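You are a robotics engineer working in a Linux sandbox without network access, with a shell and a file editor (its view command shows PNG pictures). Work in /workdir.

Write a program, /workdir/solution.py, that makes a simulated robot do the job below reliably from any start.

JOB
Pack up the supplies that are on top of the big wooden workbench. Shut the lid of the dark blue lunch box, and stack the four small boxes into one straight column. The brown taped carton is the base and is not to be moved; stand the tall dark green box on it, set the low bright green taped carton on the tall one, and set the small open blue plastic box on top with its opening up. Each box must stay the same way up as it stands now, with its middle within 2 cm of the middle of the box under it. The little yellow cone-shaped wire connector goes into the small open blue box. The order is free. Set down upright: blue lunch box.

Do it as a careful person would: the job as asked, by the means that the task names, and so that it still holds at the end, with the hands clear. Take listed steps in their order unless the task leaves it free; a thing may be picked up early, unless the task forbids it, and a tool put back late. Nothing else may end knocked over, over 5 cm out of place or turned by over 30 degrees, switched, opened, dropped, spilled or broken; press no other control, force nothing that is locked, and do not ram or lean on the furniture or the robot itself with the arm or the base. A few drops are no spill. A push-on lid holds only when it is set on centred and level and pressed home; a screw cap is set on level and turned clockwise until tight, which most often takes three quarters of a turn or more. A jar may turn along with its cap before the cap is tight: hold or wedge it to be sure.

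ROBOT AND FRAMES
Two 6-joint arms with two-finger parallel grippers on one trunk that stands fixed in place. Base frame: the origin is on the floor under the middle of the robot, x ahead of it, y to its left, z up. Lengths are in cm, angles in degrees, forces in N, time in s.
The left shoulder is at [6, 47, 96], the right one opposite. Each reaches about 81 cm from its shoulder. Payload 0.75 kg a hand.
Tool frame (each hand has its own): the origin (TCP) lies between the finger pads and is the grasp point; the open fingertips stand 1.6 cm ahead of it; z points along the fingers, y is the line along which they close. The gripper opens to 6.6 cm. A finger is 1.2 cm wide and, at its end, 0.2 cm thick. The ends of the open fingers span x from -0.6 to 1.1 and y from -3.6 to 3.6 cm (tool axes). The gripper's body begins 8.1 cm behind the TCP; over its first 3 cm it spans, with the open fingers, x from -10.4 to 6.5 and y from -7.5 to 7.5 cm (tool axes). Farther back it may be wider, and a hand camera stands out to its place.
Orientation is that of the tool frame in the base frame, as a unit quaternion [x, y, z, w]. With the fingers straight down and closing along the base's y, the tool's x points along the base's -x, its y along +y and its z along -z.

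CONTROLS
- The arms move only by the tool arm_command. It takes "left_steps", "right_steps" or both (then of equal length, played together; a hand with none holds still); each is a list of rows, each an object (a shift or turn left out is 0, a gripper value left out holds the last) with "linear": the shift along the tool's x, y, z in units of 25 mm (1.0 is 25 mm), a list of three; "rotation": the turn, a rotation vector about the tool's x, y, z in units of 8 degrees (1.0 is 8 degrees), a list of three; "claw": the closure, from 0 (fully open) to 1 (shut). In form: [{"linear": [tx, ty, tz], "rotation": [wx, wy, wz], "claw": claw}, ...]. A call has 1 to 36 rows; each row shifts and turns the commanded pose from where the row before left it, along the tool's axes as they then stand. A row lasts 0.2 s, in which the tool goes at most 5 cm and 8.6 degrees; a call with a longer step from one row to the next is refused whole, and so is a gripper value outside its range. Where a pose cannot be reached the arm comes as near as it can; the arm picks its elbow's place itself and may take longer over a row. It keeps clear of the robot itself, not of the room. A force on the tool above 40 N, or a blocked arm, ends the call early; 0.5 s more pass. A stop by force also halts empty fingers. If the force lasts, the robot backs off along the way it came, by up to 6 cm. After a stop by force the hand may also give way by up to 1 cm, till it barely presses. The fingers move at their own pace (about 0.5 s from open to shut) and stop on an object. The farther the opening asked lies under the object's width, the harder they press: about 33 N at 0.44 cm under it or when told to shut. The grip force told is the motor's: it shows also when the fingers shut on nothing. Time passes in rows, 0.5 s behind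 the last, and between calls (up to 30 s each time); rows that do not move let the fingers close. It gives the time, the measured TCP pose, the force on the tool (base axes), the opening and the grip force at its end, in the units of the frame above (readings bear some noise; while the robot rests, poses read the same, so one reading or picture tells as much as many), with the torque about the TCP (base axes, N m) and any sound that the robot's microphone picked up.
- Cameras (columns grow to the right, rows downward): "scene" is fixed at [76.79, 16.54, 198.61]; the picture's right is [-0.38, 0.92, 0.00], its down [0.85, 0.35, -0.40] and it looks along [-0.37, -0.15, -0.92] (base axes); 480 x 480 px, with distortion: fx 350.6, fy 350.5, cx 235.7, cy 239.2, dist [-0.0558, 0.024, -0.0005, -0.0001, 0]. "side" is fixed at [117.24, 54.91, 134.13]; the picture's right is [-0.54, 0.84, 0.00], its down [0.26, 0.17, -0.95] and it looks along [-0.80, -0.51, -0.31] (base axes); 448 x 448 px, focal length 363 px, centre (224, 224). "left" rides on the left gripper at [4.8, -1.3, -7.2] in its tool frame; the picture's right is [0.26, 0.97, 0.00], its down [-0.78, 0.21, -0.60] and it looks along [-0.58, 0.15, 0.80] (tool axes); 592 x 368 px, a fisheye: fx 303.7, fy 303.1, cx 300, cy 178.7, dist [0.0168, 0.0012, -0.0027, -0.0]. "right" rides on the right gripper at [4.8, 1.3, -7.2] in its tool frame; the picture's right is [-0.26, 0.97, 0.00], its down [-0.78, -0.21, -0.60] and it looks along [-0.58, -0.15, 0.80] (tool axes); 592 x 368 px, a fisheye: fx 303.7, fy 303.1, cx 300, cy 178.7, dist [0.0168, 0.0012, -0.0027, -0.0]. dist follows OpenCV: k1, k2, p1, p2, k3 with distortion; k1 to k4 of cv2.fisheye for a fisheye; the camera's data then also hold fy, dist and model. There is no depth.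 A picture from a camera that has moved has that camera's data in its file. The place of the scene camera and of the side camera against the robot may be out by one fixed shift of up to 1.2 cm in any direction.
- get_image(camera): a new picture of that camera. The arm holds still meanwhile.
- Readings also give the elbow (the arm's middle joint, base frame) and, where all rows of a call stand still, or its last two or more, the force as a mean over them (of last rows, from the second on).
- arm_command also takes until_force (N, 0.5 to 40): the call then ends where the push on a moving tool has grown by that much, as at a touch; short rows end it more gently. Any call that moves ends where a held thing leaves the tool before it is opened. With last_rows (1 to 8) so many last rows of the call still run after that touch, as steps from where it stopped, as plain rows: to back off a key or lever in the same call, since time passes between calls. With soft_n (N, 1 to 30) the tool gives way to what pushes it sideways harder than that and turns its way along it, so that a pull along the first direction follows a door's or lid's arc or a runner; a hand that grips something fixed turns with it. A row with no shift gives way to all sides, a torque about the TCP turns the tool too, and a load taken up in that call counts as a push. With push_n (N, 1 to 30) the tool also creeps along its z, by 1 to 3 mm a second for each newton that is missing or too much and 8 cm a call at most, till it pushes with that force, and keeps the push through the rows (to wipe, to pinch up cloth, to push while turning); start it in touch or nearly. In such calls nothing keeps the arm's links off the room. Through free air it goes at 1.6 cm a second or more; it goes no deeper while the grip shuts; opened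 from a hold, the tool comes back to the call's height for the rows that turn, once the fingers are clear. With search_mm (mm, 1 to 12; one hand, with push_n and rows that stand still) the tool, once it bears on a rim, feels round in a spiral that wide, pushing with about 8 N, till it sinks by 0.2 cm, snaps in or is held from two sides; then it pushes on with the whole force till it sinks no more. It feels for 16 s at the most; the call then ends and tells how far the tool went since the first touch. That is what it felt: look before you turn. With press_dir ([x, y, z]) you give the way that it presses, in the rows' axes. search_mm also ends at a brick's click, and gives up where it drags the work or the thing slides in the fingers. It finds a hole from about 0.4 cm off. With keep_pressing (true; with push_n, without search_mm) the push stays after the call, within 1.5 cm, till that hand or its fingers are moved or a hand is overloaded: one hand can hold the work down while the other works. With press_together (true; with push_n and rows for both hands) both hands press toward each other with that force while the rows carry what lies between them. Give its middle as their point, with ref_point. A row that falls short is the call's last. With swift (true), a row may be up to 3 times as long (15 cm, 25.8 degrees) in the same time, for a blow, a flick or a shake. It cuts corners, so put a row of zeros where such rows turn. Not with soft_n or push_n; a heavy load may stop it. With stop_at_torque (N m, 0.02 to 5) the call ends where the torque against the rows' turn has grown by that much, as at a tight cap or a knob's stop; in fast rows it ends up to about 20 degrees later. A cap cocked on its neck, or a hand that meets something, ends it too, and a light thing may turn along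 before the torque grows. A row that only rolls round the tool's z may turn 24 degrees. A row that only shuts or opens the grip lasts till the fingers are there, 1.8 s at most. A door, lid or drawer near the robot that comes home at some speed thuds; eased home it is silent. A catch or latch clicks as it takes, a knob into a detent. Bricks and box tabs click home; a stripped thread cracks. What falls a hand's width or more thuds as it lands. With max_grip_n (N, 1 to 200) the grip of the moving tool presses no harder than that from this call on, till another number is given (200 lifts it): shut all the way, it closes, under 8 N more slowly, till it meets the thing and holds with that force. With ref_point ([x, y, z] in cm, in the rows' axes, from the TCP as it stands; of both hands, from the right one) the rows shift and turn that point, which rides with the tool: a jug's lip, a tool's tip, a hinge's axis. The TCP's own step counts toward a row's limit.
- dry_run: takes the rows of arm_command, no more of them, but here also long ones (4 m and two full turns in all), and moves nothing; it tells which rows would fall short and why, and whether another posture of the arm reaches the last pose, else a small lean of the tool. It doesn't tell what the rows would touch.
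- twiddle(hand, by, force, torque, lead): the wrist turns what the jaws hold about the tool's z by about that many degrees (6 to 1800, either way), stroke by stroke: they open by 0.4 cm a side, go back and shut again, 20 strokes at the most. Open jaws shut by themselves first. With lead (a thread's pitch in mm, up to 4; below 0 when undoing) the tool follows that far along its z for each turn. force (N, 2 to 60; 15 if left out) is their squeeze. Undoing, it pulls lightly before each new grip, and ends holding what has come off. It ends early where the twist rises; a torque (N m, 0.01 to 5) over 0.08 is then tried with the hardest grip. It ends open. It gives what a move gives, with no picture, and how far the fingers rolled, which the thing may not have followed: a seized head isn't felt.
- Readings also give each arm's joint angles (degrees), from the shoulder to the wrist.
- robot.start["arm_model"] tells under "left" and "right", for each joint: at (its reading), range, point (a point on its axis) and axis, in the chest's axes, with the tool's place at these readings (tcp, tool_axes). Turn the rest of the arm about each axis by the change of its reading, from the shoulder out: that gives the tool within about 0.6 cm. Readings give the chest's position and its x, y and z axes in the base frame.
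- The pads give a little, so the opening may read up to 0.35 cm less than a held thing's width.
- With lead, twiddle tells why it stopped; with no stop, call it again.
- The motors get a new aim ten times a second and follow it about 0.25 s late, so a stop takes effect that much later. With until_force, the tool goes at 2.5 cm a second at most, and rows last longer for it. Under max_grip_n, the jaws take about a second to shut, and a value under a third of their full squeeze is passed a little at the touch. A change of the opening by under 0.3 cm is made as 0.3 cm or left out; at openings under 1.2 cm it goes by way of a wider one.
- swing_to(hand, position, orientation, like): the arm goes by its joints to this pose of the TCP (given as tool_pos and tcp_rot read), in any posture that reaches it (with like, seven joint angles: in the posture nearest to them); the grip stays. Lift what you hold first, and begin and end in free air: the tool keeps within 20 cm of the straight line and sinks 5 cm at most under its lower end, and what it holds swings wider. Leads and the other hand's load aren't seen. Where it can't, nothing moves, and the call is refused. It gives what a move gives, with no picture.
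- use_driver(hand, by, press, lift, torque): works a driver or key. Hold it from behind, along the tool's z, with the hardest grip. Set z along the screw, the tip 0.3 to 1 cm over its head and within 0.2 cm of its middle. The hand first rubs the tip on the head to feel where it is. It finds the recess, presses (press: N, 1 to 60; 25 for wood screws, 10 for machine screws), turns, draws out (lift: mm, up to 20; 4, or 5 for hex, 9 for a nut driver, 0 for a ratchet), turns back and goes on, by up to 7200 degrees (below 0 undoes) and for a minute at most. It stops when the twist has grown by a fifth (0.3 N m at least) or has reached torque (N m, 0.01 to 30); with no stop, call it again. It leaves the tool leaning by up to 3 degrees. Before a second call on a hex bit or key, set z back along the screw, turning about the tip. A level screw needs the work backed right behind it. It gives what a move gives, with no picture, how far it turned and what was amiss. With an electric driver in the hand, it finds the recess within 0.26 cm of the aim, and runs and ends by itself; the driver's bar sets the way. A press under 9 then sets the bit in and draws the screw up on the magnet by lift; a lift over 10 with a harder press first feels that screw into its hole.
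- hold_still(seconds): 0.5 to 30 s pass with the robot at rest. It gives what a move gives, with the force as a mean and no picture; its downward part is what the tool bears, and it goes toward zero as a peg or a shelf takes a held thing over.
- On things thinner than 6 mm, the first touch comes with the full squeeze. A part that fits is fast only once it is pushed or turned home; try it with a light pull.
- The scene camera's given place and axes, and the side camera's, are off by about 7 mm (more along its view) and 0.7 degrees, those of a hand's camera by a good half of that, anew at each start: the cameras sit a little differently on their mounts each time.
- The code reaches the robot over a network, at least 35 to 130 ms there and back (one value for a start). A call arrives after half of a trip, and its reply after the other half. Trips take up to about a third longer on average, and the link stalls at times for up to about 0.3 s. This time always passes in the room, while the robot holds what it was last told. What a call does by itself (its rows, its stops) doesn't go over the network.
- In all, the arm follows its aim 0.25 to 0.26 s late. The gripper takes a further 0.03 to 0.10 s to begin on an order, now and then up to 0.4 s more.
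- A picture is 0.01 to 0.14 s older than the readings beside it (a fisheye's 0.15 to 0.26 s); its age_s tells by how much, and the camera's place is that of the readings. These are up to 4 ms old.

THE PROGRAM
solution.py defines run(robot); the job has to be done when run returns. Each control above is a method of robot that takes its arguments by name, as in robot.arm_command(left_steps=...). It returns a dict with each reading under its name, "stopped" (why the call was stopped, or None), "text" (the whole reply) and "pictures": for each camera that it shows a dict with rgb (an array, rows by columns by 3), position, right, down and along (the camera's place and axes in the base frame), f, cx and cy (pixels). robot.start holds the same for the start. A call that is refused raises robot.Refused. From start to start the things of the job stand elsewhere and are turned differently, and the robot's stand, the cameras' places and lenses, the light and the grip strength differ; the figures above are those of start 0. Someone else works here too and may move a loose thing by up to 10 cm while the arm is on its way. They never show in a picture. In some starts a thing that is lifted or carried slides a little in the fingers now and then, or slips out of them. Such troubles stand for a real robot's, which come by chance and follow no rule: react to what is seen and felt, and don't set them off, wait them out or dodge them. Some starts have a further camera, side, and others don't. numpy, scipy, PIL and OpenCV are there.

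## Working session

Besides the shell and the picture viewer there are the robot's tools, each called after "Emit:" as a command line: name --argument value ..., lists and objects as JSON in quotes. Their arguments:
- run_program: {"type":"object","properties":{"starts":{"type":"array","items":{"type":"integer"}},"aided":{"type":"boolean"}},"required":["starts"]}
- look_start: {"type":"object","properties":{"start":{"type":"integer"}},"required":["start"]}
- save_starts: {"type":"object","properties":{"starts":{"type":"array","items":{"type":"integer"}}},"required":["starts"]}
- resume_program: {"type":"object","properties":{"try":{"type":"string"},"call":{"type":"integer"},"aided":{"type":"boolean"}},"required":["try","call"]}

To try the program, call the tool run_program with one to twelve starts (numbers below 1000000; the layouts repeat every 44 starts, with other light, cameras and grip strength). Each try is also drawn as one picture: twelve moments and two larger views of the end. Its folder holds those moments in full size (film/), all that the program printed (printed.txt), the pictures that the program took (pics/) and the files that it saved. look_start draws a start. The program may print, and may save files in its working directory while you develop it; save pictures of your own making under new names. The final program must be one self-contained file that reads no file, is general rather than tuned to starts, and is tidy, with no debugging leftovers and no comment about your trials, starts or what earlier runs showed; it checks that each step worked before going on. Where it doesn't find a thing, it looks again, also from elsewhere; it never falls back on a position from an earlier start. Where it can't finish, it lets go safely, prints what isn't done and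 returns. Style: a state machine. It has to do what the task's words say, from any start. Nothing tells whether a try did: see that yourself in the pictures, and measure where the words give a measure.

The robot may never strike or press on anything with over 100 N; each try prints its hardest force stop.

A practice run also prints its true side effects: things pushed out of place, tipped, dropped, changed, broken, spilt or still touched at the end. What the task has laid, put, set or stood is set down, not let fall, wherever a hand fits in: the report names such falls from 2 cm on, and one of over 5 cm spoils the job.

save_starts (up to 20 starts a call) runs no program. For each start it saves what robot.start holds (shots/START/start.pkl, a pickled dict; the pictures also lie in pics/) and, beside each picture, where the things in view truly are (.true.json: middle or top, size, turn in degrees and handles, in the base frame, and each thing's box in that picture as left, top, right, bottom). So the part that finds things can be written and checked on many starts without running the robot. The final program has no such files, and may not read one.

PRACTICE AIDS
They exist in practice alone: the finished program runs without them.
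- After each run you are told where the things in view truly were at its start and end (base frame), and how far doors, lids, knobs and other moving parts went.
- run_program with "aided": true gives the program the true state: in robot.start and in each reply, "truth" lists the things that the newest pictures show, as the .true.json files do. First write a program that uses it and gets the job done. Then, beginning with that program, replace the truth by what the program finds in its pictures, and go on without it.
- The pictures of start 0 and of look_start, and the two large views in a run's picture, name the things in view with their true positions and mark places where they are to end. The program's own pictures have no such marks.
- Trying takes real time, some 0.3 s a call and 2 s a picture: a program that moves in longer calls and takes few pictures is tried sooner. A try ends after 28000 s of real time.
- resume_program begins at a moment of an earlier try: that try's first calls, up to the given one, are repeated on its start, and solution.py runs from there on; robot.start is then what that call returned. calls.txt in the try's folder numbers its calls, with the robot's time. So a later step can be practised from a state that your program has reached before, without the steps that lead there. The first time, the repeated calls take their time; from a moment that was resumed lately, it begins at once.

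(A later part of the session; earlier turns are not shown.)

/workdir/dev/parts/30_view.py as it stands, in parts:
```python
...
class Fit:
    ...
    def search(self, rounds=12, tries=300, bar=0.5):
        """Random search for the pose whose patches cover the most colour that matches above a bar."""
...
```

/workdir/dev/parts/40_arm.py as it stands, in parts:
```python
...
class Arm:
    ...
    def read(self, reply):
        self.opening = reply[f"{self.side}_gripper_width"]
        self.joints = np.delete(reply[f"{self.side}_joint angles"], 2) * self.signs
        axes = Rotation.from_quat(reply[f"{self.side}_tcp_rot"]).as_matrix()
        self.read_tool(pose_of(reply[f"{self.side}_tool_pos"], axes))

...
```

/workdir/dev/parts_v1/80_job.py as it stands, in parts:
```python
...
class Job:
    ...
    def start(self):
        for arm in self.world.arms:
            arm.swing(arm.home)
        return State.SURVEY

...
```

Emit:
run_program --starts '[37,19,4,143,11,3,7,13]' --aided true

```text
start 37: the program ran to its end; ended at 161 s after 106 calls; force stops 0; side effects: none; picture: runs/046_start37/film.png
truly, at the start (base frame, cm): lunch box lid middle [47.8, -44.0, 101.0], turned to 105.0 degrees (shut 0.0, open 105.0); screw box middle [66.4, -20.2, 97.5], turned 0.0 degrees; box of cabinet screws middle [66.5, -7.4, 93.0], turned 35.0 degrees; box of brads middle [56.5, 7.9, 92.0], turned 0.0 degrees; wall box middle [68.5, 37.2, 93.5], turned 0.0 degrees; wire connector middle [61.5, 23.5, 91.2], turned 77.0 degrees
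truly, at the end (base frame, cm): lunch box lid middle [59.1, -44.0, 96.7], turned to -0.0 degrees (shut 0.0, open 105.0); screw box middle [66.4, -20.2, 97.5], turned 0.0 degrees; box of cabinet screws middle [66.5, -7.4, 93.0], turned 35.0 degrees; box of brads middle [56.5, 7.9, 92.0], turned 0.0 degrees; wall box middle [68.5, 37.2, 93.5], turned 0.0 degrees; wire connector middle [71.8, 37.9, 91.0], turned 144.0 degrees; lunch box middle [58.8, -44.0, 92.2], turned 90.0 degrees
truly, parts that move: lunch box lid turns from 0 (shut) to 105 (open) degrees: 105 at the start, -0 to 105 on the way, -0 at the end; hanging cleat second screw slides from 0 (shut) to 18 (open) mm: 0 at the start, 0 to 0 on the way, 0 at the end; heat gun switch turns from 0 (shut) to 50 (open) degrees: -0 at the start, -0 to -0 on the way, -0 at the end

start 19: the program ran to its end; ended at 170 s after 99 calls; force stops 0; side effects: none; picture: runs/046_start19/film.png
truly, at the start (base frame, cm): lunch box lid middle [42.8, -49.0, 101.0], turned to 105.0 degrees (shut 0.0, open 105.0); screw box middle [59.0, -31.5, 97.5], turned 0.0 degrees; box of cabinet screws middle [65.2, -8.4, 93.0], turned 60.0 degrees; box of brads middle [49.9, 6.8, 92.0], turned 0.0 degrees; wall box middle [63.8, 24.3, 93.5], turned 0.0 degrees; wire connector middle [60.5, 14.9, 91.2], turned -14.0 degrees
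truly, at the end (base frame, cm): lunch box lid middle [54.2, -49.0, 96.7], turned to -0.0 degrees (shut 0.0, open 105.0); screw box middle [59.0, -31.5, 97.5], turned 0.0 degrees; box of cabinet screws middle [65.2, -8.4, 93.0], turned 60.0 degrees; box of brads middle [49.9, 6.8, 92.0], turned 0.0 degrees; wall box middle [63.8, 24.3, 93.5], turned 0.0 degrees; wire connector middle [63.3, 25.1, 91.0], turned -20.0 degrees; lunch box middle [53.9, -49.0, 92.2], turned 90.0 degrees
truly, parts that move: lunch box lid turns from 0 (shut) to 105 (open) degrees: 105 at the start, -0 to 105 on the way, -0 at the end; hanging cleat second screw slides from 0 (shut) to 18 (open) mm: 0 at the start, 0 to 0 on the way, 0 at the end; heat gun switch turns from 0 (shut) to 50 (open) degrees: -0 at the start, -0 to -0 on the way, -0 at the end

start 4: the program ran to its end; ended at 191 s after 129 calls; force stops 4, the hardest at 40 N; side effects: none; picture: runs/046_start4/film.png
truly, at the start (base frame, cm): lunch box lid middle [42.8, -39.0, 101.0], turned to 105.0 degrees (shut 0.0, open 105.0); screw box middle [63.9, -10.2, 97.5], turned 0.0 degrees; box of cabinet screws middle [52.0, -11.8, 93.0], turned -118.0 degrees; box of brads middle [60.8, 7.6, 92.0], turned 0.0 degrees; wall box middle [66.8, 34.6, 93.5], turned 0.0 degrees; wire connector middle [65.2, 20.4, 91.2], turned 21.0 degrees
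truly, at the end (base frame, cm): lunch box lid middle [54.1, -39.0, 96.7], turned to -0.0 degrees (shut 0.0, open 105.0); screw box middle [63.9, -10.2, 97.5], turned 0.0 degrees; box of cabinet screws middle [52.0, -11.8, 93.0], turned -118.0 degrees; box of brads middle [60.8, 7.6, 92.0], turned 0.0 degrees; wall box middle [66.8, 34.4, 93.5], turned 1.0 degrees; wire connector middle [68.7, 33.7, 91.6], turned 80.0 degrees; lunch box middle [53.8, -39.0, 92.2], turned 90.0 degrees
truly, parts that move: lunch box lid turns from 0 (shut) to 105 (open) degrees: 105 at the start, -0 to 105 on the way, -0 at the end; hanging cleat first screw slides from 0 (shut) to 18 (open) mm: 0 at the start, 0 to 0 on the way, 0 at the end; hanging cleat second screw slides from 0 (shut) to 18 (open) mm: 0 at the start, 0 to 0 on the way, 0 at the end; voltage pen power button slides from 0 (shut) to 3 (open) mm: -0 at the start, -0 to -0 on the way, -0 at the end; heat gun switch turns from 0 (shut) to 50 (open) degrees: -0 at the start, -0 to -0 on the way, -0 at the end

start 143: the program ran to its end; ended at 178 s after 96 calls; force stops 0; side effects: none; picture: runs/046_start143/film.png
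truly, at the start (base frame, cm): lunch box lid middle [47.8, -34.0, 101.0], turned to 105.0 degrees (shut 0.0, open 105.0); screw box middle [55.2, -10.0, 97.5], turned 0.0 degrees; box of cabinet screws middle [57.9, 9.9, 93.0], turned 53.0 degrees; box of brads middle [64.0, 23.2, 92.0], turned 0.0 degrees; wall box middle [58.0, 52.9, 93.5], turned 0.0 degrees; wire connector middle [53.6, 26.4, 91.2], turned -80.0 degrees; lunch box middle [59.0, -34.0, 92.1], turned 90.0 degrees
truly, at the end (base frame, cm): lunch box lid middle [59.0, -34.0, 96.7], turned to -0.0 degrees (shut 0.0, open 105.0); screw box middle [55.2, -10.0, 97.5], turned 0.0 degrees; box of cabinet screws middle [57.9, 9.9, 93.0], turned 53.0 degrees; box of brads middle [64.0, 23.2, 92.0], turned 0.0 degrees; wall box middle [58.0, 52.9, 93.5], turned 0.0 degrees; wire connector middle [59.3, 53.2, 91.6], turned 125.0 degrees
truly, parts that move: lunch box lid turns from 0 (shut) to 105 (open) degrees: 105 at the start, -0 to 105 on the way, -0 at the end; hanging cleat second screw slides from 0 (shut) to 18 (open) mm: 0 at the start, 0 to 0 on the way, 0 at the end

start 11: the program ran to its end; ended at 165 s after 102 calls; force stops 0; side effects: none; picture: runs/046_start11/film.png
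truly, at the start (base frame, cm): lunch box lid middle [47.8, -34.0, 101.0], turned to 105.0 degrees (shut 0.0, open 105.0); screw box middle [55.2, -10.0, 97.5], turned 0.0 degrees; box of cabinet screws middle [57.9, 9.9, 93.0], turned 53.0 degrees; box of brads middle [64.0, 23.2, 92.0], turned 0.0 degrees; wall box middle [58.0, 52.9, 93.5], turned 0.0 degrees; wire connector middle [53.6, 26.4, 91.2], turned -81.0 degrees
truly, at the end (base frame, cm): lunch box lid middle [59.1, -34.0, 96.7], turned to -0.0 degrees (shut 0.0, open 105.0); screw box middle [55.2, -10.0, 97.5], turned 0.0 degrees; box of cabinet screws middle [57.9, 9.9, 93.0], turned 53.0 degrees; box of brads middle [64.0, 23.2, 92.0], turned 0.0 degrees; wall box middle [58.0, 52.9, 93.5], turned 0.0 degrees; wire connector middle [58.7, 53.7, 91.6], turned -116.0 degrees
truly, parts that move: lunch box lid turns from 0 (shut) to 105 (open) degrees: 105 at the start, -0 to 105 on the way, -0 at the end; hanging cleat second screw slides from 0 (shut) to 18 (open) mm: 0 at the start, 0 to 0 on the way, 0 at the end

start 3: the program ran to its end; ended at 181 s after 111 calls; force stops 0; side effects: none; picture: runs/046_start3/film.png
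truly, at the start (base frame, cm): lunch box lid middle [42.8, -39.0, 101.0], turned to 105.0 degrees (shut 0.0, open 105.0); screw box middle [64.8, -17.7, 97.5], turned 0.0 degrees; box of cabinet screws middle [58.1, -1.7, 93.0], turned -125.0 degrees; box of brads middle [65.8, 16.8, 92.0], turned 0.0 degrees; wall box middle [57.3, 30.6, 93.5], turned 0.0 degrees; wire connector middle [46.9, 12.1, 91.2], turned -42.0 degrees
truly, at the end (base frame, cm): lunch box lid middle [54.3, -39.0, 96.7], turned to -0.0 degrees (shut 0.0, open 105.0); screw box middle [64.8, -17.7, 97.5], turned 0.0 degrees; box of cabinet screws middle [58.1, -1.7, 93.0], turned -125.0 degrees; box of brads middle [65.8, 16.8, 92.0], turned 0.0 degrees; wall box middle [54.3, 32.0, 93.5], turned -18.0 degrees; wire connector middle [56.1, 31.3, 91.0], turned -175.0 degrees; drywall patch middle [82.0, 17.0, 90.6], turned -85.0 degrees; lunch box middle [54.0, -39.0, 92.2], turned 90.0 degrees
truly, parts that move: lunch box lid turns from 0 (shut) to 105 (open) degrees: 105 at the start, -0 to 105 on the way, -0 at the end; hanging cleat first screw slides from 0 (shut) to 18 (open) mm: 0 at the start, 0 to 0 on the way, 0 at the end; hanging cleat second screw slides from 0 (shut) to 18 (open) mm: 0 at the start, 0 to 0 on the way, 0 at the end

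start 7: the program ran to its end; ended at 365 s after 158 calls; force stops 0; side effects: none; picture: runs/046_start7/film.png
truly, at the start (base frame, cm): lunch box lid middle [42.8, -39.0, 101.0], turned to 105.0 degrees (shut 0.0, open 105.0); screw box middle [62.2, -20.8, 97.5], turned 0.0 degrees; box of cabinet screws middle [59.4, -1.7, 93.0], turned -163.0 degrees; box of brads middle [48.4, 15.1, 92.0], turned 0.0 degrees; wall box middle [59.1, 39.7, 93.5], turned 0.0 degrees; wire connector middle [59.3, 18.3, 91.2], turned -75.0 degrees
truly, at the end (base frame, cm): lunch box lid middle [54.4, -39.0, 96.7], turned to -0.0 degrees (shut 0.0, open 105.0); screw box middle [62.2, -20.8, 97.5], turned 0.0 degrees; box of cabinet screws middle [59.4, -1.7, 93.0], turned -163.0 degrees; box of brads middle [48.4, 15.1, 92.0], turned 0.0 degrees; wall box middle [59.1, 39.6, 93.5], turned 0.0 degrees; wire connector middle [60.0, 40.3, 91.6], turned -96.0 degrees; lunch box middle [54.1, -39.0, 92.2], turned 90.0 degrees
truly, parts that move: lunch box lid turns from 0 (shut) to 105 (open) degrees: 105 at the start, -0 to 105 on the way, -0 at the end; hanging cleat first screw slides from 0 (shut) to 18 (open) mm: 0 at the start, 0 to 0 on the way, 0 at the end; hanging cleat second screw slides from 0 (shut) to 18 (open) mm: 0 at the start, 0 to 0 on the way, 0 at the end; heat gun switch turns from 0 (shut) to 50 (open) degrees: -0 at the start, -0 to -0 on the way, -0 at the end
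PICK: the fingers missed the wire connector

start 13: the program ran to its end; ended at 215 s after 105 calls; force stops 0; side effects: none; picture: runs/046_start13/film.png
truly, at the start (base frame, cm): lunch box lid middle [42.8, -34.0, 101.0], turned to 105.0 degrees (shut 0.0, open 105.0); screw box middle [56.3, -6.4, 97.5], turned 0.0 degrees; box of cabinet screws middle [58.9, 3.9, 93.0], turned -5.0 degrees; box of brads middle [59.3, 14.4, 92.0], turned 0.0 degrees; wall box middle [59.8, 33.1, 93.5], turned 0.0 degrees; wire connector middle [46.6, 29.9, 91.2], turned 48.0 degrees; lunch box middle [54.0, -34.0, 92.1], turned 90.0 degrees
truly, at the end (base frame, cm): lunch box lid middle [54.2, -34.0, 96.7], turned to -0.0 degrees (shut 0.0, open 105.0); screw box middle [56.3, -6.4, 97.5], turned 0.0 degrees; box of cabinet screws middle [58.9, 3.9, 93.0], turned -5.0 degrees; box of brads middle [59.3, 14.4, 92.0], turned 0.0 degrees; wall box middle [59.8, 33.2, 93.5], turned 0.0 degrees; wire connector middle [61.4, 32.8, 91.6], turned 77.0 degrees; lunch box middle [54.0, -34.0, 92.2], turned 90.0 degrees
truly, parts that move: lunch box lid turns from 0 (shut) to 105 (open) degrees: 105 at the start, -0 to 105 on the way, -0 at the end; hanging cleat first screw slides from 0 (shut) to 18 (open) mm: 0 at the start, 0 to 0 on the way, 0 at the end; hanging cleat second screw slides from 0 (shut) to 18 (open) mm: 0 at the start, 0 to 0 on the way, 0 at the end
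```

```bash
cd /workdir; cp dev/final_v1.py solution.py; for d in runs/046*; do echo $d; grep "== drop\|== in\|== holds\|!!!" $d/log.txt | cut -c1-220; done
```

```text
runs/046_start11
    == drop tips [ 1.   0.  -1.1] tilt 7.5 gate 6.3999999999999995
    == in: believed [ 0.95  0.13 -0.36] tips [ 0.94  0.1  -1.26] truth [59.0, 53.5, 92.3] yaw -113.0 tilt 8 truth [58.0, 52.9, 93.5] yaw 0.0 tilt 0
    == holds True count 38 ray [ 11.13   2.1  -19.09] truth [58.7, 53.7, 91.6] yaw -116.0 tilt 0 truth [58.0, 52.9, 93.5] yaw 0.0 tilt 0
runs/046_start13
    == drop tips [ 1.5  0.  -1.1] tilt 15.0 gate 6.3999999999999995
    == in: believed [ 1.31  0.19 -0.26] tips [ 1.49  0.11 -1.43] truth [61.4, 32.8, 92.0] yaw 78.0 tilt 14 truth [59.8, 33.1, 93.5] yaw 0.0 tilt 0
    == holds True count 42 ray [ 11.01  -1.75 -19.23] truth [61.4, 32.8, 91.6] yaw 77.0 tilt 0 truth [59.8, 33.2, 93.5] yaw 0.0 tilt 0
runs/046_start143
    == drop tips [ 1.   0.  -1.1] tilt 7.5 gate 6.3999999999999995
    == in: believed [ 0.96  0.28 -0.36] tips [ 1.07  0.13 -1.1 ] truth [59.0, 53.1, 93.0] yaw 127.0 tilt 7 truth [58.0, 52.9, 93.5] yaw 0.0 tilt 0
    == holds True count 44 ray [ 11.32   1.46 -18.7 ] truth [59.3, 53.2, 91.6] yaw 125.0 tilt 0 truth [58.0, 52.9, 93.5] yaw 0.0 tilt 0
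runs/046_start19
    == drop tips [1.5 0.  0.4] tilt 22.5 gate 4.9
    == in: believed [1.14 0.14 1.17] tips [1.48 0.   0.47] truth [65.1, 24.3, 94.6] yaw -64.0 tilt 50 truth [63.8, 24.3, 93.5] yaw 0.0 tilt 0
    == holds True count 14 ray [ 13.07  -4.7  -17.45] truth [63.3, 25.1, 91.0] yaw -20.0 tilt 97 truth [63.8, 24.3, 93.5] yaw 0.0 tilt 0
runs/046_start3
    == drop tips [ 1.  -0.  -1.1] tilt 7.5 gate 6.3999999999999995
    == in: believed [ 1.13  0.07 -0.19] tips [ 1.11  0.04 -1.02] truth [58.8, 30.1, 92.6] yaw 58.0 tilt 9 truth [57.3, 30.5, 93.5] yaw 0.0 tilt 0
!!!! the open blue box is not where it was
runs/046_start37
    == drop tips [1.5 0.  0.4] tilt 22.5 gate 4.9
    == in: believed [1.01 0.   1.21] tips [1.37 0.01 0.39] truth [69.4, 37.0, 94.7] yaw 106.0 tilt 53 truth [68.5, 37.2, 93.5] yaw 0.0 tilt 0
    == holds True count 45 ray [ 14.08  -1.97 -17.05] truth [71.8, 37.9, 91.0] yaw 144.0 tilt 97 truth [68.5, 37.2, 93.5] yaw 0.0 tilt 0
runs/046_start4
    == drop tips [ 2.   0.  -0.1] tilt 22.5 gate 5.4
    == in: believed [1.9  0.03 0.73] tips [ 2.06  0.02 -0.07] truth [68.8, 34.6, 94.1] yaw -47.0 tilt 52 truth [66.8, 34.4, 93.5] yaw 1.0 tilt 0
!!!! the left arm stopped: stopped (left hand): the force on the tool passed its limit at 40 N (the readings are from after the stop); the commanded pose is now the measured one
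!!!! the left arm stopped: stopped (left hand): the force on the tool passed its limit at 40 N (the readings are from after the stop); the commanded pose is now the measured one
!!!! the left arm stopped: stopped (left hand): the force on the tool passed its limit at 40 N (the readings are from after the stop); the commanded pose is now the measured one
!!!! the left arm stopped: stopped (left hand): the force on the tool passed its limit at 40 N (the readings are from after the stop); the commanded pose is now the measured one
    == holds True count 59 ray [ 13.69  -1.92 -17.33] truth [68.7, 33.7, 91.6] yaw 80.0 tilt 90 truth [66.8, 34.4, 93.5] yaw 1.0 tilt 0
runs/046_start7
!!!! the fingers missed the wire connector
    == drop tips [ 1.   0.  -1.1] tilt 7.5 gate 6.3999999999999995
    == in: believed [ 1.    0.09 -0.2 ] tips [ 1.1  -0.12 -1.07] truth [60.0, 39.5, 93.0] yaw -150.0 tilt 31 truth [59.1, 39.7, 93.5] yaw 0.0 tilt 0
    == holds True count 30 ray [  8.63  -0.28 -20.51] truth [60.0, 40.3, 91.6] yaw -96.0 tilt 0 truth [59.1, 39.6, 93.5] yaw 0.0 tilt 0
```

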